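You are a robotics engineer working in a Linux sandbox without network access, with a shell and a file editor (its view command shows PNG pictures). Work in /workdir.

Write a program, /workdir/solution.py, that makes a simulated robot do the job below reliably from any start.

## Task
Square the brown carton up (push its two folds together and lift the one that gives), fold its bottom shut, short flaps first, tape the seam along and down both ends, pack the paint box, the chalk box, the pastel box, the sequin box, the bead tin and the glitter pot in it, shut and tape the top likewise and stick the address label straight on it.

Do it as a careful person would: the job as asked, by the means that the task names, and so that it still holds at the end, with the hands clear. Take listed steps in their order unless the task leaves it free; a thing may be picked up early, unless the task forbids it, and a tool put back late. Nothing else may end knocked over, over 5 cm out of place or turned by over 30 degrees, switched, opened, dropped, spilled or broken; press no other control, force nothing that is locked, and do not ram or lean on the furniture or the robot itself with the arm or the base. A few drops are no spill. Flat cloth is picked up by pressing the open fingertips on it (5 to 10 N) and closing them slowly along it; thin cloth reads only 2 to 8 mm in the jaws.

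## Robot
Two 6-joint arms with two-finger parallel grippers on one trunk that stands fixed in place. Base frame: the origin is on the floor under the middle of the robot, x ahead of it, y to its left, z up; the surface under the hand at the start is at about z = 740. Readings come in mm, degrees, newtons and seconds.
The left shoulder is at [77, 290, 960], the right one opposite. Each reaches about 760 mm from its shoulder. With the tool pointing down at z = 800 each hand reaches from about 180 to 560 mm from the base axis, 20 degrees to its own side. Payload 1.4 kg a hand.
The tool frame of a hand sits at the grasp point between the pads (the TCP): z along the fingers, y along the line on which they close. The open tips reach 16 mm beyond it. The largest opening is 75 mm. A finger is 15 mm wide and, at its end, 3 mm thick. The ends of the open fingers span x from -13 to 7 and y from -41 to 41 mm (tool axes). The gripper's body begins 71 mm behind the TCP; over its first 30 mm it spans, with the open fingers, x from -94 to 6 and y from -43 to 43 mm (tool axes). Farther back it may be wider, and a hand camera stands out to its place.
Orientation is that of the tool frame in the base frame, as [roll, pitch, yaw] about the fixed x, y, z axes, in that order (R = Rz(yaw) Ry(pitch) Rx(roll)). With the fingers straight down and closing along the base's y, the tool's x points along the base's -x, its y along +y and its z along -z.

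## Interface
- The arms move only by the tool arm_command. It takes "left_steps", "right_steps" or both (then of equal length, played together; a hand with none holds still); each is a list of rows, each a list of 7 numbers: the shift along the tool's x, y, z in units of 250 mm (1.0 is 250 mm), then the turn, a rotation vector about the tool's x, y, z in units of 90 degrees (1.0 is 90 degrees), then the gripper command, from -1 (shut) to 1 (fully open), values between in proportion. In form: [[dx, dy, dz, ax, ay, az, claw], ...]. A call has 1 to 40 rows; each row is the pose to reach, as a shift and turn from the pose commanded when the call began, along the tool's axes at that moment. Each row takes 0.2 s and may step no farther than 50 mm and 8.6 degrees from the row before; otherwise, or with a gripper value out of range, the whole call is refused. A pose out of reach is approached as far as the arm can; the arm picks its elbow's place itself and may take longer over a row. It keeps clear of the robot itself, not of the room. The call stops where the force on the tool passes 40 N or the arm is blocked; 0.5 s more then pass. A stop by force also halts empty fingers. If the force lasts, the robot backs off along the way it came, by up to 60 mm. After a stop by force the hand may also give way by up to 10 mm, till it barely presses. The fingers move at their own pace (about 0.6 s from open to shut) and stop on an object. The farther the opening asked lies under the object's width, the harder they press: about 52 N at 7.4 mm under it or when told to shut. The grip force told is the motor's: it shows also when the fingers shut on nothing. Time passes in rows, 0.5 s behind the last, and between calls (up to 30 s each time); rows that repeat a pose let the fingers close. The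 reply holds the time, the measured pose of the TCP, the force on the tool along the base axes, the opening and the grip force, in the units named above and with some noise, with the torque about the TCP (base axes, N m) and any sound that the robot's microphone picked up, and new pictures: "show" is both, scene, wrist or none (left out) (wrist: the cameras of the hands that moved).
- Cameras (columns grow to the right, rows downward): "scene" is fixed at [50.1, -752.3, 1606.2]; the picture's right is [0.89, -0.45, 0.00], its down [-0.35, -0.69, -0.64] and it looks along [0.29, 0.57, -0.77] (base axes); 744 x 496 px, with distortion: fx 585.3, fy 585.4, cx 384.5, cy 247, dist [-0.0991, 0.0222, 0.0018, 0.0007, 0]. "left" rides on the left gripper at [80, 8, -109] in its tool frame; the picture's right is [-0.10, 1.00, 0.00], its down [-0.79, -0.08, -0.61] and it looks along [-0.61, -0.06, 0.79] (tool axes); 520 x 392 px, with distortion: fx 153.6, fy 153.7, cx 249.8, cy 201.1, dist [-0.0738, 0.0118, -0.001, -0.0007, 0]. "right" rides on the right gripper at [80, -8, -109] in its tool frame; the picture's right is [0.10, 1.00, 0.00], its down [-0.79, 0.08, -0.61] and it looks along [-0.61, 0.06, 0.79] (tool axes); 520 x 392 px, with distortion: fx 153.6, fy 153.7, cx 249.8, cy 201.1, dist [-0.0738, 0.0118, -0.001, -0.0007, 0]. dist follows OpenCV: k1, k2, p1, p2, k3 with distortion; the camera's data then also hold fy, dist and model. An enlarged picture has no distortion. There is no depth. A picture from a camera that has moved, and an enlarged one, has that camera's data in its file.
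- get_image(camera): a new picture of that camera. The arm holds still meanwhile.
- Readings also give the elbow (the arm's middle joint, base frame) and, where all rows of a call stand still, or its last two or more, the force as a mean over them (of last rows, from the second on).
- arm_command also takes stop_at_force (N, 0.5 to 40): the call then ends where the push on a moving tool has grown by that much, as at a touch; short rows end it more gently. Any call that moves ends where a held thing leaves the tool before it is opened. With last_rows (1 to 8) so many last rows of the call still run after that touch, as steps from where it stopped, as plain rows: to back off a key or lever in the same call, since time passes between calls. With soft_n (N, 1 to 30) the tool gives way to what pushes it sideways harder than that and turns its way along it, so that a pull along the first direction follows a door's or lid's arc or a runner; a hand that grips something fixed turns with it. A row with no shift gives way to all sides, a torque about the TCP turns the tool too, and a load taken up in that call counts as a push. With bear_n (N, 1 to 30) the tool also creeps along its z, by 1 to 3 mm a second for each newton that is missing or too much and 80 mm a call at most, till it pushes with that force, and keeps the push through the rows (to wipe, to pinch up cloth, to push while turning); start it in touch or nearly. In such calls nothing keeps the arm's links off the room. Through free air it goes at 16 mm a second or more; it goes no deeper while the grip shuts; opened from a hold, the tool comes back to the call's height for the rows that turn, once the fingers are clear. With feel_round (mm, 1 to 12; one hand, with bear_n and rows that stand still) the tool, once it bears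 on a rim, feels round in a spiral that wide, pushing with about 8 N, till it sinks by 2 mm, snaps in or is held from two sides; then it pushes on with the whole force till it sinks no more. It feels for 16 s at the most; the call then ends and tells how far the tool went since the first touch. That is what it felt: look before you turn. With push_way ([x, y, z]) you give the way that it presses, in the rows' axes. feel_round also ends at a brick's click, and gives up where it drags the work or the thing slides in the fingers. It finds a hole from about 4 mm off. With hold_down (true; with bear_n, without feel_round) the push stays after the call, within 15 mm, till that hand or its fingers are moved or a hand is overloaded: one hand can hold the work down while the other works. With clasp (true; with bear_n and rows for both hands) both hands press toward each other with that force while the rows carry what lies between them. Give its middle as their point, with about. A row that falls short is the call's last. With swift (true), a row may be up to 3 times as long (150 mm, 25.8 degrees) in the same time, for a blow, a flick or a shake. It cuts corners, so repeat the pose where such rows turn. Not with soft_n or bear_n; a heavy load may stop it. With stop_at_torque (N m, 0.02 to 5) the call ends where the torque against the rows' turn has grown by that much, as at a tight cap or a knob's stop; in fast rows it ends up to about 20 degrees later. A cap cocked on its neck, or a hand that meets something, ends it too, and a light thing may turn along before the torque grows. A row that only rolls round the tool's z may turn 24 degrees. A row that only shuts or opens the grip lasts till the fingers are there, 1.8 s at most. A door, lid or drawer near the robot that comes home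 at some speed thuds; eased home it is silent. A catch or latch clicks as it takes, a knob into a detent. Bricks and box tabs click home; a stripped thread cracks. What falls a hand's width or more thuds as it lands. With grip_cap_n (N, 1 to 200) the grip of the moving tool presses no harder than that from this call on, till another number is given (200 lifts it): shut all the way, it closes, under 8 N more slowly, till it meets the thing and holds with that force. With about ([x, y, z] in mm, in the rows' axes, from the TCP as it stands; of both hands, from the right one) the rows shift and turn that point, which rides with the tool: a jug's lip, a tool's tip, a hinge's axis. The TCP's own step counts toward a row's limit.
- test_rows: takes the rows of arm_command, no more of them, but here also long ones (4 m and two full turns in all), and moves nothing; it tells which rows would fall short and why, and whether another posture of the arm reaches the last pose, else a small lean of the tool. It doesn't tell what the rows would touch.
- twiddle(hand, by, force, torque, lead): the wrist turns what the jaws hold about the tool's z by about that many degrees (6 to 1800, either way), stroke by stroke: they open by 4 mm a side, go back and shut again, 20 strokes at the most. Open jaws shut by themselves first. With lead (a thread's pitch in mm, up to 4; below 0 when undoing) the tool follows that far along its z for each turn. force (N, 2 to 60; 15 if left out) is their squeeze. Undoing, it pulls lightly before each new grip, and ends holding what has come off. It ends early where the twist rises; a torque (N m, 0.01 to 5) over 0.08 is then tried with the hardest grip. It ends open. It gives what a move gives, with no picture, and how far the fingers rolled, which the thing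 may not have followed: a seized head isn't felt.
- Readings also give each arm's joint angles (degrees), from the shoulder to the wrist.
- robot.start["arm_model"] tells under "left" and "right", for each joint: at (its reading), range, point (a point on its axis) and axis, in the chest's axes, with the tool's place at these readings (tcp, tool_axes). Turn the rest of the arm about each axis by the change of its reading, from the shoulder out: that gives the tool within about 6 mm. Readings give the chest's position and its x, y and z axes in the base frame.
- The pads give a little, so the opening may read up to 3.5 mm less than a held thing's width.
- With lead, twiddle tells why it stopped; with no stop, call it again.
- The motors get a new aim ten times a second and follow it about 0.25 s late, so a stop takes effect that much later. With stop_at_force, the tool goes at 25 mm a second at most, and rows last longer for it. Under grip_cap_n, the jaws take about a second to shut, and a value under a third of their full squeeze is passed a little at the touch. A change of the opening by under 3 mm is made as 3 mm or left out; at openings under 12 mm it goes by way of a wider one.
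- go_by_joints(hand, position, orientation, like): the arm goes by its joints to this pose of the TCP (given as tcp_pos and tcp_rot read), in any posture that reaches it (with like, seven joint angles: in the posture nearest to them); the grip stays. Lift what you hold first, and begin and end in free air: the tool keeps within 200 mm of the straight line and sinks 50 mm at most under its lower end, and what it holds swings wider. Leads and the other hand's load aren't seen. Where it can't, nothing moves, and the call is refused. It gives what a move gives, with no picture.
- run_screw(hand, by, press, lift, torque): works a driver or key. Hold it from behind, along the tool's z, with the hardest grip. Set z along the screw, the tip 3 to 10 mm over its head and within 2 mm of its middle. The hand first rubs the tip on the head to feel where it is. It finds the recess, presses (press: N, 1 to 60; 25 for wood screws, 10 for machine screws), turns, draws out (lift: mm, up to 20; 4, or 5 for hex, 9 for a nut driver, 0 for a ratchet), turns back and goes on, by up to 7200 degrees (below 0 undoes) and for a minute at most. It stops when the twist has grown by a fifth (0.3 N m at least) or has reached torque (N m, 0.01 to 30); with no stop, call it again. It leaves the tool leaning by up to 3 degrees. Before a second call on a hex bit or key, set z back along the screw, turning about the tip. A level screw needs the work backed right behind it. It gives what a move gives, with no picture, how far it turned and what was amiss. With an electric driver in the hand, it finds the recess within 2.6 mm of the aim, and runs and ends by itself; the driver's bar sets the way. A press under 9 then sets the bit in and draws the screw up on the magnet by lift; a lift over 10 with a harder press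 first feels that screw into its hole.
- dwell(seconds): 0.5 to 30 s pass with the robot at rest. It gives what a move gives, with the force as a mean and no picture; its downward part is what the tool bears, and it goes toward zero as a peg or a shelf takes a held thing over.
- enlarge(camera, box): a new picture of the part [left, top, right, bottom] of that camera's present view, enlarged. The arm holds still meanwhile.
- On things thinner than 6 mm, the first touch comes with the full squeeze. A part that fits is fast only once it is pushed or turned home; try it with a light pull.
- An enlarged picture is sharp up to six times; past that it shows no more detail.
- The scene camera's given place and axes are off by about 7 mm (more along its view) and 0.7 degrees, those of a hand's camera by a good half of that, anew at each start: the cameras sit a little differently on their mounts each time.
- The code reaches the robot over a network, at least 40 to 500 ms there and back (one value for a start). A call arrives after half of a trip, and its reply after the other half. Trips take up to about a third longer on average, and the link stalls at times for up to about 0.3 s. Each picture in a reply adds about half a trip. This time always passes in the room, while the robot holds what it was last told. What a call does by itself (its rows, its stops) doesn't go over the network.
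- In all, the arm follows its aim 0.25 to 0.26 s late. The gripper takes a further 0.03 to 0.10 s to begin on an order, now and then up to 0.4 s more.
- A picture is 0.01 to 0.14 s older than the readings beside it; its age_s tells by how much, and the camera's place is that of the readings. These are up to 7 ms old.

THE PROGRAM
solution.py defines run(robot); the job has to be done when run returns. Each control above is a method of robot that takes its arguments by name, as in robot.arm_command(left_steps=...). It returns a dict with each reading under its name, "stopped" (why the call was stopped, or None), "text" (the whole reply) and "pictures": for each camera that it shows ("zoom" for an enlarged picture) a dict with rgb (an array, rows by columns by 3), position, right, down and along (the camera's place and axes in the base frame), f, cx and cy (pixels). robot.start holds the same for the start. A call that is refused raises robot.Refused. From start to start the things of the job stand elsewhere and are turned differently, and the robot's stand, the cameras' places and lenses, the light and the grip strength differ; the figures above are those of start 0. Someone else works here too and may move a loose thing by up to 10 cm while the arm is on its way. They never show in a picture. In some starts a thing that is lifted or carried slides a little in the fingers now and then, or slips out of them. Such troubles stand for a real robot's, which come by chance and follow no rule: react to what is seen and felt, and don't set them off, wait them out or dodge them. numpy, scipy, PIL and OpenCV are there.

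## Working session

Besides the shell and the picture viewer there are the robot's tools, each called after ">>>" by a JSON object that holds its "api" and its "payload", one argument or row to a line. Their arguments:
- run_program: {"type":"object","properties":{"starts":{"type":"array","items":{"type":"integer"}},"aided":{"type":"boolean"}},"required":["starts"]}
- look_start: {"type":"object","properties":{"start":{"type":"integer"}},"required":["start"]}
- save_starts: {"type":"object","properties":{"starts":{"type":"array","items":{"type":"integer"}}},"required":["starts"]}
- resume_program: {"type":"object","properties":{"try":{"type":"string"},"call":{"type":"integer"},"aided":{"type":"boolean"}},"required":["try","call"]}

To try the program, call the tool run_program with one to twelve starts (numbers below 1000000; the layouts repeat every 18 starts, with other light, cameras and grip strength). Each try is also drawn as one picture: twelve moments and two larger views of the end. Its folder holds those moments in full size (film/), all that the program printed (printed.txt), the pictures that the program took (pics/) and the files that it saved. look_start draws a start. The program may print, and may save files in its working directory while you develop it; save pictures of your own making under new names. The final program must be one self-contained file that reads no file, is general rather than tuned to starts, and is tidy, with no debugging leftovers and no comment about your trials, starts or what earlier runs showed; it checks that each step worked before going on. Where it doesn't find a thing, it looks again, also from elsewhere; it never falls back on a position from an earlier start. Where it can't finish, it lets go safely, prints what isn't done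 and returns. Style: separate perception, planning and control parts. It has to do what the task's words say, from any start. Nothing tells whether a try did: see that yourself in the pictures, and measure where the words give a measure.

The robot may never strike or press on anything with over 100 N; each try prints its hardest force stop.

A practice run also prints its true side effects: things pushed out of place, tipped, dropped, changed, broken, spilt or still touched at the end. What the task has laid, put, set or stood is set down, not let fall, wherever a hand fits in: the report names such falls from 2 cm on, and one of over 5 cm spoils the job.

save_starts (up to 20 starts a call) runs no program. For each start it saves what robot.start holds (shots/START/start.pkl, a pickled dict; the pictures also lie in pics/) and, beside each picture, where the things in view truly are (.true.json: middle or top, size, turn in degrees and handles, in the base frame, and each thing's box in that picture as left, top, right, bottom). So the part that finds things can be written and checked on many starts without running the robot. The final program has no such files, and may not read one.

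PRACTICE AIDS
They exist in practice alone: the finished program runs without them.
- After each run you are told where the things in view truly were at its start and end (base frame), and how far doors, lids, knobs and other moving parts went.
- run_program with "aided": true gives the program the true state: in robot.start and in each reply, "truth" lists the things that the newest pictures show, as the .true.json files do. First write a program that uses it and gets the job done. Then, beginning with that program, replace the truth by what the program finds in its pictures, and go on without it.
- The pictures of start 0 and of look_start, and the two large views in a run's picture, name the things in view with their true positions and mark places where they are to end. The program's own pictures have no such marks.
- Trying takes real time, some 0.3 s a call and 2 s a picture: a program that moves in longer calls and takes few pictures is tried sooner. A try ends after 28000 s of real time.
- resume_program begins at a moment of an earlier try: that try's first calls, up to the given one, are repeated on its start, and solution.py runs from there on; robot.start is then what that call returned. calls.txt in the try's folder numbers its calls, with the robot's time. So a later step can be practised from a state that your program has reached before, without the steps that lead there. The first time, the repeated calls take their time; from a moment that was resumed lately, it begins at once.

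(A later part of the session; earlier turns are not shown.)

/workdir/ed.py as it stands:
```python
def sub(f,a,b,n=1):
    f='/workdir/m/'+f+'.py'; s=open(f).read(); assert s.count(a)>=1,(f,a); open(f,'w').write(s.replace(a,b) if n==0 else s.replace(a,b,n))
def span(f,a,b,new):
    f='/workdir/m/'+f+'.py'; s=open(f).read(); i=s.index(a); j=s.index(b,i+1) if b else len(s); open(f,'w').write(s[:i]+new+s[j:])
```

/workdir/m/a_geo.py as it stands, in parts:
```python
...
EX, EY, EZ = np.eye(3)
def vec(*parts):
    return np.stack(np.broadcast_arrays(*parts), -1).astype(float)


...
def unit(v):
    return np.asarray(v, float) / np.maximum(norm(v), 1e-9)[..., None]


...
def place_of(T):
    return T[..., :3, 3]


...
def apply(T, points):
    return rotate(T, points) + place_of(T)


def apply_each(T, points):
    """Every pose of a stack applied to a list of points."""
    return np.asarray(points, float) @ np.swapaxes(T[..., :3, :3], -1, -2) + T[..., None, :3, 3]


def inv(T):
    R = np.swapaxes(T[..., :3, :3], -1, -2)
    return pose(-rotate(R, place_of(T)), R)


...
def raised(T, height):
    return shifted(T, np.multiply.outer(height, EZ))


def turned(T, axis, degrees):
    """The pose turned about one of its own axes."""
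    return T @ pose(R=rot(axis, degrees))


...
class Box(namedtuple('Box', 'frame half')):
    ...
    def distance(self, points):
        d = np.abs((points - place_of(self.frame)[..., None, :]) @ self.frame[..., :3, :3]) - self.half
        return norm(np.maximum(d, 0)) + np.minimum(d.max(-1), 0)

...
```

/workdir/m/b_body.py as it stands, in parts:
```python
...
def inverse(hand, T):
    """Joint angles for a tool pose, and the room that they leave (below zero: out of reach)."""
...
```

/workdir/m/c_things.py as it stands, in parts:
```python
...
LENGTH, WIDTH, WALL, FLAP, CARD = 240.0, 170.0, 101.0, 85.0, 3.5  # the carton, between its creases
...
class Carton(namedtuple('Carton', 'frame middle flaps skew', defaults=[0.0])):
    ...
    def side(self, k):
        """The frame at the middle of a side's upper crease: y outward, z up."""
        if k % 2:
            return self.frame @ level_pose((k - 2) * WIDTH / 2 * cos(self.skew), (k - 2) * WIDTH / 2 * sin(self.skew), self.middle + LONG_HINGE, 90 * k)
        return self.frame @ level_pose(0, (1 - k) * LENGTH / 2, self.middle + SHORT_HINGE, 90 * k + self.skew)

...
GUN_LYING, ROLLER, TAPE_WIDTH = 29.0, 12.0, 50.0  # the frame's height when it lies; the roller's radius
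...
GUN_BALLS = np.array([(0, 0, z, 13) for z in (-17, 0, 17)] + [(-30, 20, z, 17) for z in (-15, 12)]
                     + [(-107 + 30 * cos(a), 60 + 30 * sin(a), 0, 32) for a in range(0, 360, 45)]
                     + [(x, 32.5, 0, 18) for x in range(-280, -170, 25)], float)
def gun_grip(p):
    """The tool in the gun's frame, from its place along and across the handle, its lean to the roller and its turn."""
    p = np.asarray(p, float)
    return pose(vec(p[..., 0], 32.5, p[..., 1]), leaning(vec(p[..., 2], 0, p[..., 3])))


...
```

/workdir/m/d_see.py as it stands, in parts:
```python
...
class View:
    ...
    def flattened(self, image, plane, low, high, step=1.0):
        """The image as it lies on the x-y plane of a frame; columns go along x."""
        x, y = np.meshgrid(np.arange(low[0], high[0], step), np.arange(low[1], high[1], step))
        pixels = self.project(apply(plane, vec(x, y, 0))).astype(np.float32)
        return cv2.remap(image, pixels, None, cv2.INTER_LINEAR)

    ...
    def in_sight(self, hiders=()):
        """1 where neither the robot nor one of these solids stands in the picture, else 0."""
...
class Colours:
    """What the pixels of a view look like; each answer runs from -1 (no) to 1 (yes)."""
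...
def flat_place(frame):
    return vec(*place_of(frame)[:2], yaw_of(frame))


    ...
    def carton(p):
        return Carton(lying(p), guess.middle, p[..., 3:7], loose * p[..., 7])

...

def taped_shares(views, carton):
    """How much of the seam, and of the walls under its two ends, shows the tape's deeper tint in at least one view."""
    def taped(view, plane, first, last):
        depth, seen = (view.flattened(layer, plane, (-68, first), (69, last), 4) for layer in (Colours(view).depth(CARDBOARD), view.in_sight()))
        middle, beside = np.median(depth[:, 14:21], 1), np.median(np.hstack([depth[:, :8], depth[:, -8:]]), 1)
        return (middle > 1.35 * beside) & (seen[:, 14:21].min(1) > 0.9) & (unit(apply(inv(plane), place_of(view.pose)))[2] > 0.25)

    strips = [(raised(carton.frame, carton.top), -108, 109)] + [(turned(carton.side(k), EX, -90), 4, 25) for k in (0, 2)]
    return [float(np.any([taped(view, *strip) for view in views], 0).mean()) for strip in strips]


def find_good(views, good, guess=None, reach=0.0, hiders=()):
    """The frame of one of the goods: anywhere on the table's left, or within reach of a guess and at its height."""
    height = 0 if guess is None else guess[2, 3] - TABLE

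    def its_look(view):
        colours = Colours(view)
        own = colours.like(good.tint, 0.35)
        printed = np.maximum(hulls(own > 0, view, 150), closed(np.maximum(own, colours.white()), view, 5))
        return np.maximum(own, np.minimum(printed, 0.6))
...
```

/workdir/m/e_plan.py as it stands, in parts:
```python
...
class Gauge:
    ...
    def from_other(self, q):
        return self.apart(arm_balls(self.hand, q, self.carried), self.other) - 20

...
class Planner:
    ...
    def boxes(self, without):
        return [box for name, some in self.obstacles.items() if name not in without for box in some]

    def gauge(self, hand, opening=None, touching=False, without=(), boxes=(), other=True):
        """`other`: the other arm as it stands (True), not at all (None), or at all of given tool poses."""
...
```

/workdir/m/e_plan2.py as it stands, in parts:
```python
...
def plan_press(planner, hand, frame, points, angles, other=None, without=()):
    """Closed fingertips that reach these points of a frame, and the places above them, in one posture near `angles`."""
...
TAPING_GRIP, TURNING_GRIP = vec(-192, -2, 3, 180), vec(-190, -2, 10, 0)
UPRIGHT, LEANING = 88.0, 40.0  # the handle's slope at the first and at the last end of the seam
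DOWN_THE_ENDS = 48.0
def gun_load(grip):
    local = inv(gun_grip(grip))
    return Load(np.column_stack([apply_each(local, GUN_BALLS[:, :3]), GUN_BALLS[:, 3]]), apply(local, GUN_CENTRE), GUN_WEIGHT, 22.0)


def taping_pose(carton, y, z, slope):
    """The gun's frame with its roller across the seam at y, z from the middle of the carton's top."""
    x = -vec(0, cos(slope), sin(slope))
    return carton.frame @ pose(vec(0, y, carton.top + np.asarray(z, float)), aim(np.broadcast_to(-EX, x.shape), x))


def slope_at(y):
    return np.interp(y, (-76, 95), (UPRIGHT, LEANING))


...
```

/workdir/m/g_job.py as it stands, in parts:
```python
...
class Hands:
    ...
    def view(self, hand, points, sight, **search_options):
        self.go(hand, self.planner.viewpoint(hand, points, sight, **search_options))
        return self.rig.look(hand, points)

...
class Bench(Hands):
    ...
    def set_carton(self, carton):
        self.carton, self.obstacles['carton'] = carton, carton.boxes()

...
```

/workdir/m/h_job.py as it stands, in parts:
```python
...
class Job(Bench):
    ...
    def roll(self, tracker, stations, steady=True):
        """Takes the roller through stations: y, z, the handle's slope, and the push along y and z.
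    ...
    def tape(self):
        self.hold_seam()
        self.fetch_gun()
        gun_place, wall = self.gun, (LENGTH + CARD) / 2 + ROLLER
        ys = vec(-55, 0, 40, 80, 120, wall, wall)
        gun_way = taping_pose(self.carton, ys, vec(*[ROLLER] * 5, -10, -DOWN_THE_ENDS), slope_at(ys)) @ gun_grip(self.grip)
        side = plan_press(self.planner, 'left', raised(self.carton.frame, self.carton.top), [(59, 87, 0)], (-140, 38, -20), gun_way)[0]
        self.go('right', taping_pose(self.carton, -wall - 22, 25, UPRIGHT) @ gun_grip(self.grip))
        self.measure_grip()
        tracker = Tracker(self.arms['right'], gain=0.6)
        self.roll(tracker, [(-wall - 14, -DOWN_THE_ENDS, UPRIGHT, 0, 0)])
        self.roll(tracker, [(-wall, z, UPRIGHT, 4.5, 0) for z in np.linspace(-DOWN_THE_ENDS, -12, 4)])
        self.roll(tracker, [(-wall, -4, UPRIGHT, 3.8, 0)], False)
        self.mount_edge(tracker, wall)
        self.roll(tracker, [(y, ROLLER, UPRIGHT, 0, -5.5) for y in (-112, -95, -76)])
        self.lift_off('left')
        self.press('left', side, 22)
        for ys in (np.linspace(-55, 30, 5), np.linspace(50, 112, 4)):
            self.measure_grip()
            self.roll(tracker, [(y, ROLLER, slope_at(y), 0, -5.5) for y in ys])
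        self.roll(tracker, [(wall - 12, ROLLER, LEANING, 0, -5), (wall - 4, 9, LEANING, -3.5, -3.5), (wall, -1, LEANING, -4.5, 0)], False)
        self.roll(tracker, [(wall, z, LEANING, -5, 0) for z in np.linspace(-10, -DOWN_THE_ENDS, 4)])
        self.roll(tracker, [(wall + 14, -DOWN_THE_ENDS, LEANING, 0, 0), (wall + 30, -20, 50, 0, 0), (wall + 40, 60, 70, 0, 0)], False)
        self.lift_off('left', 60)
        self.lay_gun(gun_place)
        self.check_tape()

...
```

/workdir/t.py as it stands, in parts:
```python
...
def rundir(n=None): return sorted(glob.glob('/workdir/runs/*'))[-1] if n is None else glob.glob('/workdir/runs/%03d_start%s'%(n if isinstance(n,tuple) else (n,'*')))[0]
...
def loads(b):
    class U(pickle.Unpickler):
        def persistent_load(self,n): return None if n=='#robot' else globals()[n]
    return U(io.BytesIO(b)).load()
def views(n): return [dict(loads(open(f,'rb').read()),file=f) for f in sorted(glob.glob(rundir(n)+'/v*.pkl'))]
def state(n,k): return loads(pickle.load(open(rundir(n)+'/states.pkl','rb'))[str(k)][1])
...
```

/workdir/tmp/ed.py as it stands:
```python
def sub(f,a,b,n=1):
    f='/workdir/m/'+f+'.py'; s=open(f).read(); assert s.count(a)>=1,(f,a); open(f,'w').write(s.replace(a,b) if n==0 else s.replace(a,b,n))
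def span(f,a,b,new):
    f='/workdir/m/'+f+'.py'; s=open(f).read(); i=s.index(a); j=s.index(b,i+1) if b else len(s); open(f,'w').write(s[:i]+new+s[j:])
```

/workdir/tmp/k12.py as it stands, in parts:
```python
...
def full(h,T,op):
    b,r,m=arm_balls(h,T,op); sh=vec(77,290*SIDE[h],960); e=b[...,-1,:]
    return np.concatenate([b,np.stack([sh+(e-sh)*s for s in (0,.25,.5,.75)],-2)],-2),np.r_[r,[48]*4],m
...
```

View /workdir/tmp/a.png

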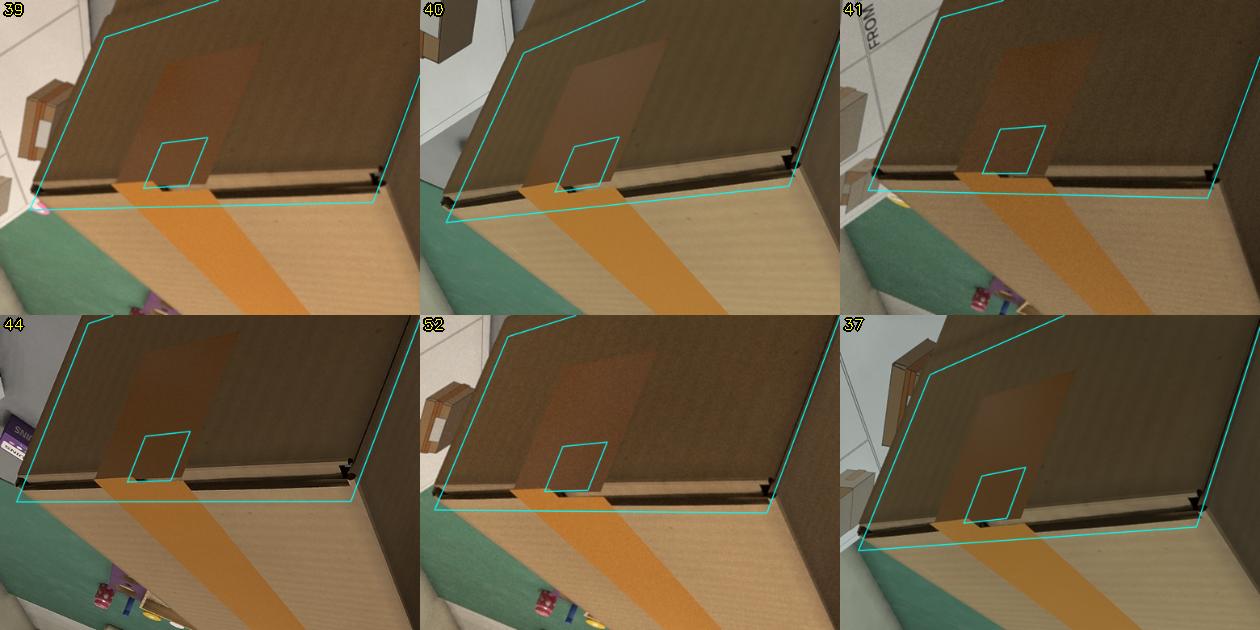

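```bash
cd /workdir && grep -n "class Colours" -A38 m/d_see.py; grep -n "^CARDBOARD" m/d_see.py; cat > tmp/ends2.py <<'E'
from t import *
import re
DATA=[]
for s in (36,37,39,40,41,44,48,50,51,52,53):
    d=rundir((87,s)); L=open(d+'/dev.txt').read().split('\n')
    for k in [i for i,l in enumerate(L) if l.startswith('   tape')]:
        n=int(re.findall(r'mv (\d+)',[l for l in L[:k] if l.startswith('  mv')][-1])[0])+1
        st=7 if n<500 else 17
        try: c=state((87,s),st)[0].carton
        except KeyError: continue
        fs=[f for f in sorted(glob.glob(d+'/v*.pkl')) if int(f[-7:-4])<=n+1][-2:]
        DATA.append((s,st,c,[loads(open(f,'rb').read())['view'] for f in fs]))
for s,st,c,vs in DATA:
    o='%d %d'%(s,st)
    for v,plane,a,b in ((vs[0],raised(c.frame,c.top),-108,109),(vs[0],turned(c.side(0),EX,-90),10,39),(vs[1],turned(c.side(2),EX,-90),10,39)):
        rgb=np.log(cv2.GaussianBlur(v.rgb.astype(np.float32),(0,0),1.5)+2)
        f=v.flattened(rgb[...,0]-rgb[...,1],plane,(-68,a),(69,b),4)
        mid=np.median(f[:,14:21],1); be=np.median(np.hstack([f[:,:8],f[:,-8:]]),1); ctl=np.abs(np.median(f[:,:8],1)-np.median(f[:,-8:],1))
        o+=' | %.2f..%.2f (%.2f) ctl %.2f'%((mid-be).min(),(mid-be).max(),be.mean(),ctl.max())
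    print(o)
E
./py - < tmp/ends2.py
```

```text
276:class Colours:
277-    """What the pixels of a view look like; each answer runs from -1 (no) to 1 (yes)."""
278-
279-    def __init__(self, view):
280-        rgb = blurred(view.rgb.astype(np.float32), 0.8)
281-        self.tint, self.light = cv2.medianBlur(tint_of(rgb), 3) - view.white.astype(np.float32), rgb.mean(-1)
282-        self.grey = np.clip((0.11 - norm(self.tint - np.float32((0, 0.02)))) / 0.03, -1, 1)
283-        greys = self.light[(self.grey > 0) & (self.light > 0.55 * np.median(self.light))]
284-        self.table_light = np.percentile(greys, 50) if greys.size > 500 else np.median(self.light)
285-
286-    def depth(self, tint):
287-        """How many times this tint each pixel has."""
288-        return self.tint @ np.float32(np.divide(tint, np.dot(tint, tint)))
289-
290-    def like(self, tint, palest=0.4, deepest=3.0, degrees=14):
291-        along, across = self.depth(tint), np.abs(self.depth((-tint[1], tint[0])))
292-        margins = [(along - palest) / 0.15, (deepest - along) / 0.15, (np.radians(degrees) * along - across) / 0.05, (self.light - 22) / 6]
293-        return np.clip(np.minimum.reduce(margins), -1, 1)
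294-
295-    def cardboard(self, taped=False):
296-        return self.like(CARDBOARD, 0.55, 3.2 if taped else 2.1, 15)
297-
298-    def white(self):
299-        return np.minimum(np.clip((0.3 - norm(self.tint)) / 0.05, -1, 1), np.clip((self.light / self.table_light - 1.25) / 0.08, -1, 1))
300-
301-    def dark(self):
302-        return np.minimum(np.clip((0.12 - self.tint[..., 0]) / 0.05, -1, 1), np.clip((0.5 - self.light / self.table_light) / 0.1, -1, 1))
303-
304-    def table(self):
305-        return np.minimum.reduce([self.grey, -self.white(), -self.dark()])
306-
307-
308-def lying(p, height=0.0):
309-    return level_pose(p[..., 0], p[..., 1], TABLE + height, p[..., 2])
310-
311-
312-def flat_place(frame):
313-    return vec(*place_of(frame)[:2], yaw_of(frame))
314-
267:CARDBOARD, TAPE_ROLL, RED = (0.185, -0.28), (0.38, -0.76), (0.92, -0.1)
36 7 | 0.09..0.23 (0.20) ctl 0.12 | 0.24..0.27 (0.25) ctl 0.01 | 0.13..0.16 (0.23) ctl 0.01
37 7 | 0.19..0.25 (0.15) ctl 0.14 | 0.24..0.25 (0.19) ctl 0.01 | 0.12..0.17 (0.18) ctl 0.01
37 17 | 0.20..0.23 (0.17) ctl 0.27 | 0.18..0.22 (0.18) ctl 0.02 | 0.14..0.21 (0.17) ctl 0.03
39 7 | 0.12..0.23 (0.23) ctl 0.16 | 0.24..0.26 (0.28) ctl 0.01 | 0.12..0.13 (0.30) ctl 0.02
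39 7 | 0.21..0.23 (0.26) ctl 0.06 | 0.20..0.22 (0.28) ctl 0.01 | 0.11..0.15 (0.30) ctl 0.01
39 7 | 0.10..0.23 (0.23) ctl 0.14 | 0.24..0.26 (0.28) ctl 0.00 | 0.10..0.12 (0.30) ctl 0.01
39 17 | 0.17..0.26 (0.25) ctl 0.08 | 0.20..0.23 (0.28) ctl 0.03 | 0.15..0.16 (0.31) ctl 0.02
40 7 | 0.09..0.24 (0.15) ctl 0.13 | 0.25..0.27 (0.20) ctl 0.01 | 0.09..0.14 (0.21) ctl 0.04
40 7 | 0.12..0.22 (0.18) ctl 0.09 | 0.16..0.20 (0.20) ctl 0.02 | 0.09..0.15 (0.21) ctl 0.04
40 7 | 0.03..0.21 (0.15) ctl 0.03 | 0.23..0.25 (0.19) ctl 0.01 | 0.09..0.16 (0.21) ctl 0.01
41 7 | 0.14..0.24 (0.14) ctl 0.15 | 0.25..0.26 (0.18) ctl 0.02 | 0.11..0.13 (0.24) ctl 0.01
41 7 | 0.15..0.23 (0.17) ctl 0.03 | 0.19..0.22 (0.18) ctl 0.01 | 0.12..0.15 (0.24) ctl 0.01
41 7 | 0.06..0.21 (0.13) ctl 0.02 | 0.23..0.26 (0.18) ctl 0.02 | 0.10..0.11 (0.25) ctl 0.01
41 17 | 0.20..0.25 (0.16) ctl 0.16 | 0.19..0.22 (0.18) ctl 0.03 | 0.08..0.12 (0.26) ctl 0.04
41 17 | 0.22..0.30 (0.16) ctl 0.25 | 0.15..0.19 (0.17) ctl 0.02 | 0.13..0.16 (0.26) ctl 0.05
41 17 | 0.20..0.30 (0.15) ctl 0.09 | 0.21..0.23 (0.18) ctl 0.03 | 0.10..0.13 (0.26) ctl 0.04
44 7 | -0.03..0.24 (0.20) ctl 0.11 | 0.25..0.27 (0.23) ctl 0.01 | 0.14..0.17 (0.26) ctl 0.02
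44 7 | 0.21..0.27 (0.22) ctl 0.03 | 0.22..0.25 (0.24) ctl 0.03 | 0.15..0.16 (0.26) ctl 0.01
44 7 | 0.05..0.21 (0.19) ctl 0.02 | 0.24..0.26 (0.23) ctl 0.01 | 0.12..0.16 (0.26) ctl 0.02
44 17 | 0.20..0.26 (0.22) ctl 0.19 | 0.19..0.24 (0.24) ctl 0.05 | 0.17..0.20 (0.27) ctl 0.04
48 7 | 0.17..0.25 (0.12) ctl 0.16 | 0.24..0.26 (0.16) ctl 0.02 | 0.14..0.17 (0.21) ctl 0.05
48 7 | 0.19..0.26 (0.14) ctl 0.05 | 0.17..0.20 (0.16) ctl 0.02 | 0.14..0.19 (0.21) ctl 0.04
48 17 | 0.21..0.28 (0.14) ctl 0.08 | 0.18..0.21 (0.16) ctl 0.03 | 0.13..0.14 (0.21) ctl 0.03
48 17 | 0.21..0.29 (0.14) ctl 0.09 | 0.10..0.16 (0.15) ctl 0.03 | 0.14..0.16 (0.21) ctl 0.03
50 7 | 0.16..0.24 (0.23) ctl 0.12 | 0.25..0.29 (0.28) ctl 0.01 | 0.13..0.16 (0.26) ctl 0.01
50 17 | 0.04..0.23 (0.27) ctl 0.19 | 0.18..0.20 (0.28) ctl 0.03 | 0.13..0.19 (0.27) ctl 0.01
51 7 | 0.11..0.23 (0.10) ctl 0.16 | 0.24..0.27 (0.15) ctl 0.02 | 0.13..0.15 (0.25) ctl 0.01
51 7 | 0.19..0.27 (0.13) ctl 0.06 | 0.18..0.21 (0.15) ctl 0.02 | 0.16..0.18 (0.25) ctl 0.01
51 17 | 0.20..0.28 (0.13) ctl 0.10 | 0.19..0.23 (0.14) ctl 0.03 | 0.12..0.16 (0.25) ctl 0.01
52 7 | 0.14..0.24 (0.15) ctl 0.13 | 0.25..0.26 (0.20) ctl 0.01 | 0.11..0.11 (0.30) ctl 0.01
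52 7 | 0.20..0.22 (0.18) ctl 0.03 | 0.18..0.21 (0.20) ctl 0.01 | 0.11..0.14 (0.30) ctl 0.03
52 7 | 0.06..0.19 (0.15) ctl 0.02 | 0.22..0.25 (0.19) ctl 0.00 | 0.07..0.10 (0.30) ctl 0.02
52 17 | 0.06..0.24 (0.17) ctl 0.34 | 0.20..0.22 (0.19) ctl 0.03 | 0.12..0.15 (0.31) ctl 0.03
52 17 | 0.22..0.29 (0.18) ctl 0.16 | 0.11..0.18 (0.19) ctl 0.03 | 0.14..0.20 (0.30) ctl 0.05
53 7 | 0.07..0.25 (0.17) ctl 0.13 | 0.24..0.26 (0.22) ctl 0.02 | 0.14..0.17 (0.29) ctl 0.05
53 7 | 0.20..0.23 (0.19) ctl 0.05 | 0.20..0.22 (0.21) ctl 0.01 | 0.16..0.21 (0.29) ctl 0.06
53 7 | 0.05..0.19 (0.16) ctl 0.02 | 0.22..0.24 (0.21) ctl 0.01 | 0.09..0.11 (0.29) ctl 0.02
53 17 | 0.22..0.26 (0.19) ctl 0.35 | 0.19..0.22 (0.21) ctl 0.03 | 0.15..0.19 (0.31) ctl 0.06
```

```bash
cd /workdir && ./py - <<'E'
from ed import *
span('d_see','def taped_shares(','def find_good(','''def taped_shares(views, carton):
    """How much of the seam, and of the walls under its two ends, shows the tape's redder tint in at least one view."""
    def taped(view, plane, first, last):
        red, seen = (view.flattened(layer, plane, (-68, first), (69, last), 4) for layer in (Colours(view).tint[..., 0].copy(), view.in_sight()))
        middle, beside = np.median(red[:, 14:21], 1), np.median(np.hstack([red[:, :8], red[:, -8:]]), 1)
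        return (middle > beside + 0.055) & (seen[:, 14:21].min(1) > 0.9) & (unit(apply(inv(plane), place_of(view.pose)))[2] > 0.25)

    strips = [(raised(carton.frame, carton.top), -108, 109)] + [(turned(carton.side(k), EX, -90), 6, 35) for k in (0, 2)]
    return [float(np.any([taped(view, *strip) for view in views], 0).mean()) for strip in strips]


''')
E
sed -i '/^for s,st,c,vs in DATA:/,$d' tmp/ends2.py; cat >> tmp/ends2.py <<'E'
print(' '.join('%d:%.2f'%(s,min(taped_shares(vs,c))) for s,st,c,vs in DATA))
for s in (33,35):
    vs=[v['view'] for v in views((86,s))]
    c=state((86,s),6)[0].carton; print(s,taped_shares([v['view'] for v in views((86,s)) if v['tag']=='6'][:5],c._replace(flaps=np.full(4,90.))))
E
./py - < tmp/ends2.py; for s in 41 53; do grep -B7 "TROUBLE.*out of reach" runs/087_start$s/dev.txt | grep -v TROUBLE | sed 's/heard: //g; s/ \+/ /g' | cut -c1-220 | tail -15; done
```

```text
36:1.00 37:1.00 37:1.00 39:1.00 39:1.00 39:1.00 39:1.00 40:1.00 40:0.88 40:0.95 41:1.00 41:1.00 41:0.98 41:1.00 41:1.00 41:1.00 44:1.00 44:1.00 44:0.96 44:1.00 48:1.00 48:0.88 48:1.00 48:1.00 50:1.00 50:1.00 51:1.00 51:1.00 51:1.00 52:1.00 52:0.98 52:0.98 52:1.00 52:1.00 53:1.00 53:1.00 53:0.96 53:1.00
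33 [0.01818181818181818, 0.0, 0.0]
35 [0.05454545454545454, 0.0, 0.0]
 roll 632 [134. -48. 40.] off [ 0. -0. -1.] shift [ 0. -1. -6.] trim [ 1. 0. -0.8] rip
 mv 633 r [271. 186. 941.] err [ 2. -0. -0.] 1d F [-0. -2. -3.] w [ 1. 1. -1.] o 21.8
 roll 633 [148. -48. 40.] off [ 3. 2. -3.] shift [ 0. -1. -6.] trim [ 0.9 0. -0.7] 
 mv 634 r [274. 180. 986.] err [-2. 3. -3.] 1d F [-1. 2. -4.] w [ 1. 1. -1.] o 21.8
 roll 634 [164. -20. 50.] off [ 2. 5. -4.] shift [ 0. -1. -6.] trim [ 0.9 0. -0.7] 
 ! 635 arm_command right hand out of reach, approached as far as the arm can: row 11 (row 11: the arm would meet the other arm; short by 11.0 mm and 2.0 degrees)
 mv 635 r [ 297. 148. 1054.] err [0. 0. 0.] 0d F [ 0. 1. -4.] w [0. 0. 0.] o 21.8
--
 roll 718 [134. -48. 40.] off [ 1. -0. 1.] shift [ 0. -1. -5.] trim [ 0.8 -0. -0.7] rip
 mv 719 r [268. 188. 942.] err [-1. 2. -1.] 1d F [ 0. -2. -3.] w [ 1. 0. -1.] o 21.8
 roll 719 [148. -48. 40.] off [ 2. 5. -3.] shift [ 0. -1. -5.] trim [ 0.7 -0. -0.8] 
 mv 720 r [274. 180. 985.] err [-1. 3. -5.] 1d F [ 0. 1. -4.] w [ 1. 0. -1.] o 21.8
 roll 720 [164. -20. 50.] off [ 1. 5. -6.] shift [ 0. -1. -5.] trim [ 0.7 -0. -0.8] 
 ! 721 arm_command right hand out of reach, approached as far as the arm can: row 11 (row 11: the arm would meet the other arm; short by 11.0 mm and 2.0 degrees)
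 mv 721 r [ 297. 147. 1053.] err [0. 0. 0.] 0d F [-0. 1. -5.] w [0. 0. 0.] o 21.8
 roll 697 [134. -48. 40.] off [ 1. -0. 3.] shift [-0. -4. -5.] trim [ 0.7 -0. -0.3] rip
 mv 698 r [260. 187. 945.] err [-2. 3. -2.] 1d F [-0. -2. -4.] w [ 1. 0. -1.] o 21.9
 roll 698 [148. -48. 40.] off [ 2. 4. -4.] shift [-0. -5. -5.] trim [ 0.7 -0. -0.6] 
 mv 699 r [269. 177. 989.] err [-1. 3. -7.] 1d F [-1. -0. -5.] w [ 1. 0. -1.] o 21.9
 roll 699 [164. -20. 50.] off [-1. 3. -8.] shift [-0. -5. -5.] trim [ 0.7 -0. -0.6] 
 ! 700 arm_command right hand out of reach, approached as far as the arm can: row 15 (row 15: the arm would meet the other arm; short by 9.0 mm and 1.0 degrees) | snap
 mv 700 r [ 300. 134. 1084.] err [0. 0. 0.] 0d F [-0. 0. -7.] w [0. 0. 0.] o 21.9
```

```bash
cd /workdir && cat > tmp/q.py <<'E'
from t import *
wall=(LENGTH+CARD)/2+ROLLER
for s in (41,53,44,37,50,52):
  for st in (6,16):
    j=state((87,s),st)[0]; c=j.carton._replace(flaps=np.full(4,90.)); j.set_carton(c); j.obstacles['gun']=[]; j.grip=TAPING_GRIP; j.arms['right'].load=gun_load(j.grip); j.arms['right'].opening=22
    o='%d %d %s'%(s,st,flat_place(c.frame).round())
    ys=vec(-55,0,40,80,120,wall,wall); base=taping_pose(c,ys,vec(*[ROLLER]*5,-10,-DOWN_THE_ENDS),slope_at(ys))@gun_grip(j.grip)
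    for inc,last in ((0,(40,60,70)),(1,(40,60,70)),(1,(40,60,50)),(1,(60,45,50)),(1,(40,60,38))):
        out=taping_pose(c,wall+vec(30,last[0]),vec(-20,last[1]),vec(min(50,last[2]),last[2]))@gun_grip(j.grip)
        side=plan_press(j.planner,'left',raised(c.frame,c.top),[(59,87,0)],(-140,38,-20),np.concatenate([base,out]) if inc else base)[0]
        g=j.planner.gauge('right',22,without=['carton'],other=side[None]); q,room=inverse('right',out); g2=j.planner.gauge('right',22,without=['carton'],other=None)
        o+=' | %.0f %.0f %.0f r%.0f'%(g.from_other(inverse('right',base)[0]).min(),g.from_other(q).min(),g2(q).min(),room.min())
    print(o)
E
./py - < tmp/q.py
```

```text
41 6 [416. -40.  46.] | 5 6 41 r47 | 5 6 41 r47 | 8 2 34 r46 | -0 3 23 r43 | 3 -1 15 r41Traceback (most recent call last):
  File "<stdin>", line 10, in <module>
  File "/workdir/m/e_plan2.py", line 222, in plan_press
    poses = planner.solve(gauge, lambda p: frame @ tip_at(places, tool_axes(p[:, None])), angles, (20, 6, 30), 'press on the carton', least=-12)[1]
            ~~~~~~~~~~~~~^^^^^^^^^^^^^^^^^^^^^^^^^^^^^^^^^^^^^^^^^^^^^^^^^^^^^^^^^^^^^^^^^^^^^^^^^^^^^^^^^^^^^^^^^^^^^^^^^^^^^^^^^^^^^^^^^^^^^^^
  File "/workdir/m/e_plan.py", line 106, in solve
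    raise Trouble(f'the {gauge.hand} arm has no room to {what}')
t.Trouble: the left arm has no room to press on the carton
```

```bash
cd /workdir && cat > tmp/q.py <<'E'
from t import *
wall=(LENGTH+CARD)/2+ROLLER
for s,st in ((41,16),(53,16),(44,16),(37,16),(50,16),(52,16),(36,6),(53,6)):
    j=state((87,s),st)[0]; c=j.carton._replace(flaps=np.full(4,90.)); j.set_carton(c); j.obstacles['gun']=[]; j.grip=TAPING_GRIP; j.arms['right'].load=gun_load(j.grip); j.arms['right'].opening=22
    o='%d %d %s'%(s,st,flat_place(c.frame).round())
    ys=vec(-55,0,40,80,120,wall,wall); base=taping_pose(c,ys,vec(*[ROLLER]*5,-10,-DOWN_THE_ENDS),slope_at(ys))@gun_grip(j.grip)
    side=plan_press(j.planner,'left',raised(c.frame,c.top),[(59,87,0)],(-140,38,-20),base)[0]
    g=j.planner.gauge('right',22,without=['carton'],other=side[None]); g2=j.planner.gauge('right',22,without=['carton'],other=None); o+=' %s'%g.from_other(inverse('right',base)[0]).round()
    for last in ((30,-20,50),(40,60,70),(40,60,50),(40,60,35),(70,30,40),(70,30,60),(40,60,90)):
        out=taping_pose(c,wall+last[0],last[1],last[2])[None]@gun_grip(j.grip)
        q,room=inverse('right',out)
        o+=' | %.0f %.0f'%(g.from_other(q).min(),g2(q).min())
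    print(o)
E
./py - < tmp/q.py
```

```text
41 16 [421. -42.  35.] [112.  46.  17.   5.   6.   5.  21.] | 3 38 | 4 85 | -44 52 | -52 31 | -62 26 | -37 56 | 12 113
53 16 [424. -40.  36.] [108.  43.  18.   7.   5.   8.  22.] | 2 39 | 5 87 | -43 52 | -55 30 | -57 25 | -32 55 | 13 113
44 16 [425. -40.  37.] [109.  44.  16.   7.   6.  10.  23.] | 3 38 | 8 87 | -41 51 | -56 29 | -52 24 | -30 54 | 12 113
37 16 [ 422. -128.   37.] [102.  38.  13.   7.  13.  22.  26.] | 19 36 | 23 107 | -13 57 | -37 28 | -41 23 | -4 62 | 12 113
50 16 [ 399. -113.   32.] [102.  38.  13.   6.   8.   9.  25.] | 5 24 | 22 87 | -36 46 | -63 26 | -57 20 | -26 50 | 12 105
52 16 [426. -54.  36.] [106.  41.  17.   7.   5.  11.  23.] | 2 41 | 8 91 | -46 54 | -60 33 | -53 27 | -33 57 | 13 113
36 6 [388. -99.  46.] [102.  38.  12.   6.  13.  22.  25.] | 27 13 | 21 71 | 28 6 | 12 -30 | 6 -41 | 30 12 | 12 112
53 6 [426. -32.  45.] [115.  63.  29.   7.   3.  10.  21.] | 1 49 | 24 91 | -9 44 | -29 16 | -44 9 | -5 49 | 22 113
```

```bash
cd /workdir && cat > tmp/q.py <<'E'
from t import *
wall=(LENGTH+CARD)/2+ROLLER
for s,st in ((41,16),(53,16),(50,16),(52,16),(36,6),(53,6)):
    j=state((87,s),st)[0]; c=j.carton._replace(flaps=np.full(4,90.)); j.set_carton(c); j.obstacles['gun']=[]; j.grip=TAPING_GRIP; j.arms['right'].load=gun_load(j.grip); j.arms['right'].opening=22
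    o='%d %d'%(s,st)
    ys=vec(-55,0,40,80,120,wall,wall); base=taping_pose(c,ys,vec(*[ROLLER]*5,-10,-DOWN_THE_ENDS),slope_at(ys))@gun_grip(j.grip)
    side=plan_press(j.planner,'left',raised(c.frame,c.top),[(59,87,0)],(-140,38,-20),base)[0]
    g=j.planner.gauge('right',22,without=['carton'],other=side[None]); g1=j.planner.gauge('right',22,touching=True,other=side[None])
    for way in (((14,-48,40),(30,-20,50),(40,60,70)),((14,-48,40),(24,-35,60),(34,15,76),(36,60,80)),((14,-48,42),(22,-40,62),(30,0,78),(30,60,82)),((12,-48,44),(20,-35,62),(26,10,76),(26,60,78))):
        w=np.array(way,float); w=np.stack([np.interp(np.linspace(0,len(w)-1,16),range(len(w)),x) for x in w.T],-1); G=taping_pose(c,wall+w[:,0],w[:,1],w[:,2])
        q,room=inverse('right',G@gun_grip(j.grip))
        cc=np.min([(b.distance(apply_each(G,GUN_BALLS[:,:3]))-GUN_BALLS[:,3]).min() for b in c.boxes()])
        o+=' | %.0f %.0f c%.0f r%.0f'%(g.from_other(q).min(),g1.from_other(q).min(),cc,room.min())
    print(o)
E
./py - < tmp/q.py
```

```text
41 16 | -28 2 c13 r30 | -1 11 c13 r30 | 4 14 c13 r31 | 3 20 c11 r31
53 16 | -25 5 c13 r29 | 2 15 c13 r29 | 6 18 c13 r30 | 5 23 c11 r30
50 16 | -11 23 c13 r23 | 11 37 c13 r23 | 12 38 c13 r24 | 12 42 c11 r24
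52 16 | -25 10 c13 r28 | 3 21 c13 r28 | 7 23 c13 r28 | 6 26 c11 r29
36 6 | 17 54 c13 r36 | 11 62 c13 r36 | 11 66 c13 r35 | 11 64 c11 r35
53 6 | -0 33 c13 r41 | 9 36 c13 r41 | 11 41 c13 r43 | 10 49 c11 r44
```

```bash
cd /workdir && ./py - <<'E'
from ed import *
sub('h_job',"""        self.roll(tracker, [(wall + 14, -DOWN_THE_ENDS, LEANING, 0, 0), (wall + 30, -20, 50, 0, 0), (wall + 40, 60, 70, 0, 0)], False)
""","""        self.roll(tracker, [(wall + out, z, slope, 0, 0) for out, z, slope in ((14, -DOWN_THE_ENDS, 42), (23, -38, 62), (29, 5, 78), (30, 68, 80))], False)
""")
E
f(){ sed 's/heard: //g; s/ \+/ /g; s/\[ /[/g' | cut -c1-${1:-190}; }; grep -B9 -m2 "TROUBLE" runs/087_start36/dev.txt | grep -v "TROUBLE\|  fit" | f 230; echo; grep -B7 -m2 "TROUBLE.*hold what" runs/087_start52/dev.txt | grep -v "TROUBLE\|  fit" | f; grep "force on the tool" runs/087_start52/dev.txt | f; echo 53; grep -B5 "TROUBLE.*hold what" runs/087_start53/dev.txt | grep -v "TROUBLE\|  fit" | f
```

```text
 SEE 380 good chalk box [223. 134. 129.6] err [-1. 2. 0.6]
 pick -5.937742009156025 52 [-2.6 3.2 -56.8]
 mv 381 l [218. 140. 818.] err [1. -1. 2.] 0d F [-0. 0. 1.] w [0. 0. 0.] o 72.4
 last look [-0.7 -1.2 0. ] 0.66 0.97 [-1.8 0.8 0.4]
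 ! 383 arm_command left hand out of reach, approached as far as the arm can: row 4 (row 4: the arm would meet the robot's body; short by 5.0 mm and 0.0 degrees)
 mv 383 l [215. 141. 789.] err [2. -3. 43.] 0d F [0. -0. 0.] w [0. 0. 0.] o 72.4
 mv 384 l [215. 142. 788.] err [2. -2. 41.] 0d F [-0. 0. 0.] w [0. 0. 0.] o 0.0
--
 mv 395 l [218. 189. 884.] err [-1. 1. -1.] 0d F [-0. -0. -0.] w [0. 0. 0.] o 0.0
 SEE 396 good chalk box [223.5 134.6 129.3] err [-0.5 2.6 0.3]
 pick -6.184572954018968 52 [-2.5 3.1 -56.9]
 mv 397 l [218. 142. 818.] err [0. -0. 2.] 0d F [0. -1. 0.] w [0. 0. 0.] o 72.0
 last look [-1.3 -1.5 0. ] 0.67 0.97 [-1.7 1.1 0.7]
 ! 399 arm_command left hand out of reach, approached as far as the arm can: row 4 (row 4: the arm would meet the robot's body; short by 9.0 mm and 0.0 degrees)
 mv 399 l [215. 142. 791.] err [0. 0. 0.] 0d F [1. 1. 1.] w [0. 0. 0.] o 72.0

 SEE 492 good glitter pot [642.3 312.2 2.3] err [-1.7 -1.8 -29.7]
 pick -4.5132182897905 42 [7.2 -9.9 -55.7]
 mv 493 l [602. 315. 780.] err [-33. -6. -38.] 7d F [1. 0. 0.] w [0. 0. 0.] o 61.4
 last look [4. -1.3 0. ] 0.77 0.95 [2.3 -3.1 -34. ]
 mv 495 l [613. 306. 740.] err [-36. -2. -10.] 6d F [-4. 0. 6.] w [0. 0. 0.] o 61.0
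 mv 496 l [627. 310. 737.] err [-22. 2. -13.] 3d F [-0. 1. 5.] w [0. 0. 0.] o 0.0
--
 SEE 506 good glitter pot [651.1 300. -6.3] err [-1.9 -3. -36.3]
 pick -6.992138435380653 42 [7.3 -9.7 -55.7]
 mv 507 l [606. 301. 784.] err [-32. -7. -33.] 7d F [-1. -0. 0.] w [0. 0. 0.] o 61.4
 last look [4.6 -0.8 0. ] 0.76 0.95 [2.7 -3.8 -28.8]
 mv 509 l [614. 294. 739.] err [-44. -2. -11.] 7d F [-2. 2. 7.] w [0. 0. 0.] o 61.4
 mv 510 l [628. 301. 737.] err [-29. 4. -13.] 4d F [-0. 2. 5.] w [0. 0. 0.] o 0.0
 ! 775 arm_command stopped in row 1 (right hand): the force on the tool passed its limit at 40 N (the readings are from after the stop); the commanded pose is now the measured one
53
 mv 421 l [342. 335. 818.] err [-3. 1. 2.] 1d F [-3. 0. -1.] w [0. 0. 0.] o 72.4
 last look [-0.3 -0.5 0. ] 0.68 0.97 [-3.3 4.3 -0.4]
 mv 423 l [344. 335. 760.] err [0. 1. 13.] 0d F [-0. 0. 8.] w [0. 0. 0.] o 72.4
 mv 424 l [345. 327. 760.] err [1. -7. 13.] 2d F [-2. -1. 8.] w [0. 0. 0.] o 0.0
```

```bash
cd /workdir && f(){ sed 's/heard: //g; s/ \+/ /g; s/\[ /[/g' | cut -c1-${1:-190}; }; grep -B4 -A4 "force on the tool" runs/087_start52/dev.txt | f 150; echo 40;  grep -B7 "TROUBLE.*hold what" runs/087_start40/dev.txt | grep -v "TROUBLE\|  fit" | f; cat runs/08[2-7]*/dev.txt | grep "out of reach, app" | sed 's/.*can: //; s/[0-9.]\+/N/g' | cut -c1-150 | sort | uniq -c | sort -rn | head -5;  grep -h "^   pick\|^   stage" runs/087*/dev.txt | awk '$2<1{printf "%s %.1f; ", $1,$2}'; grep -n "def joint_room" -A8 m/b_body.py
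```

```text
 fit [731. -414. -16.] 0.87 0.94
 SEE 770 label [731.3 -414.2 -15.7] err [1.3 -9.2 -0.7]
 mv 771 r [645. -391. 823.] err [-8. 1. -11.] 2d F [-4. -1. -0.] w [0. 0. 0.] o 30.0
 mv 774 r [693. -403. 810.] err [0. 1. 4.] 0d F [-4. 1. 1.] w [0. 0. 0.] o 30.0
 ! 775 arm_command stopped in row 1 (right hand): the force on the tool passed its limit at 40 N (the readings are from after the stop); the commanded
 mv 775 r [696. -404. 821.] err [0. 0. 0.] 0d F [-6. 1. 3.] w [0. 0. 0.] o 0.4
 mv 776 r [694. -404. 877.] err [-2. -0. -14.] 1d F [0. -0. -1.] w [0. 0. 0.] o 0.4
 mv 779 r [364. -47. 941.] err [2. -1. 1.] 0d F [0. -1. 0.] w [0. 0. 0.] o 0.4
 mv 780 l [323. 43. 1032.] err [1. -1. -2.] 0d F [1. -1. 1.] w [0. 0. 0.] o 0.0
40
 pick -17.519403279345752 45 [6.5 -7.6 -56.1]
 stage 18.374589275965718 45 [19.1 -21.7 -49.1]
 mv 452 l [570. 139. 814.] err [1. 1. 5.] 0d F [0. 0. -0.] w [0. 0. 0.] o 64.8
 last look [-0.6 0.2 0. ] 0.62 0.97 [-3. 4.9 -0.2]
 mv 454 l [592. 112. 753.] err [0. 0. 3.] 0d F [-5. 2. 1.] w [0. 0. 0.] o 64.8
 mv 455 l [592. 112. 751.] err [0. 0. 2.] 0d F [-3. 1. 0.] w [0. 0. 0.] o 0.0
      5 row N (row N: the arm would meet the robot's body; short by N mm and N degrees)
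      5 row N (row N: the arm would meet the other arm; short by N mm and N degrees)
      4 row N (row N: the arm can't take that pose from this posture; short by N mm and N degrees)
      1 row N (row N: the arm would meet the other arm; short by N mm and N degrees) | heard: snap
pick -0.2; pick -5.9; pick -6.2; pick -6.8; pick -6.1; pick -0.4; pick -2.9; pick -1.5; pick -27.8; pick 0.0; pick -2.2; pick 0.6; pick -2.2; pick -4.0; pick -0.9; pick 0.0; pick -2.2; pick -19.1; pick -0.1; pick -3.5; pick -0.5; pick -17.5; pick 0.1; pick -1.9; pick -2.1; pick -15.6; pick -2.1; pick -4.0; pick -0.9; pick 0.0; pick -5.9; pick -2.9; pick -4.0; pick -1.0; pick -29.7; pick 0.0; pick -2.5; pick -2.0; pick -4.0; pick -2.8; pick -8.6; pick 0.0; pick -2.1; pick -2.0; pick -0.3; pick -13.5; stage 0.1; pick -3.0; pick -0.1; pick 0.0; pick -2.2; pick -2.0; pick -3.9; pick -0.9; pick 0.0; pick -26.5; pick -2.2; pick -1.8; pick -3.9; pick -0.8; pick 0.0; pick -2.3; pick -4.5; pick -7.0; pick -8.9; pick -1.9; pick -4.0; pick -3.9; pick -1.1; pick -5.3; pick -24.8; pick -2.2; 39:def joint_room(q):
40-    """Degrees left to the joints' ends and to the stretched elbow."""
41-    room = np.minimum(q - JOINT_RANGE[:, 0], JOINT_RANGE[:, 1] - q).min(-1)
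42-    return np.minimum(room, (q[..., 2] - heading(FOREARM[::2])) / 2)
43-
44-
45-def inverse(hand, T):
46-    """Joint angles for a tool pose, and the room that they leave (below zero: out of reach)."""
47-    s, fore = SIDE[hand], norm(FOREARM)
```

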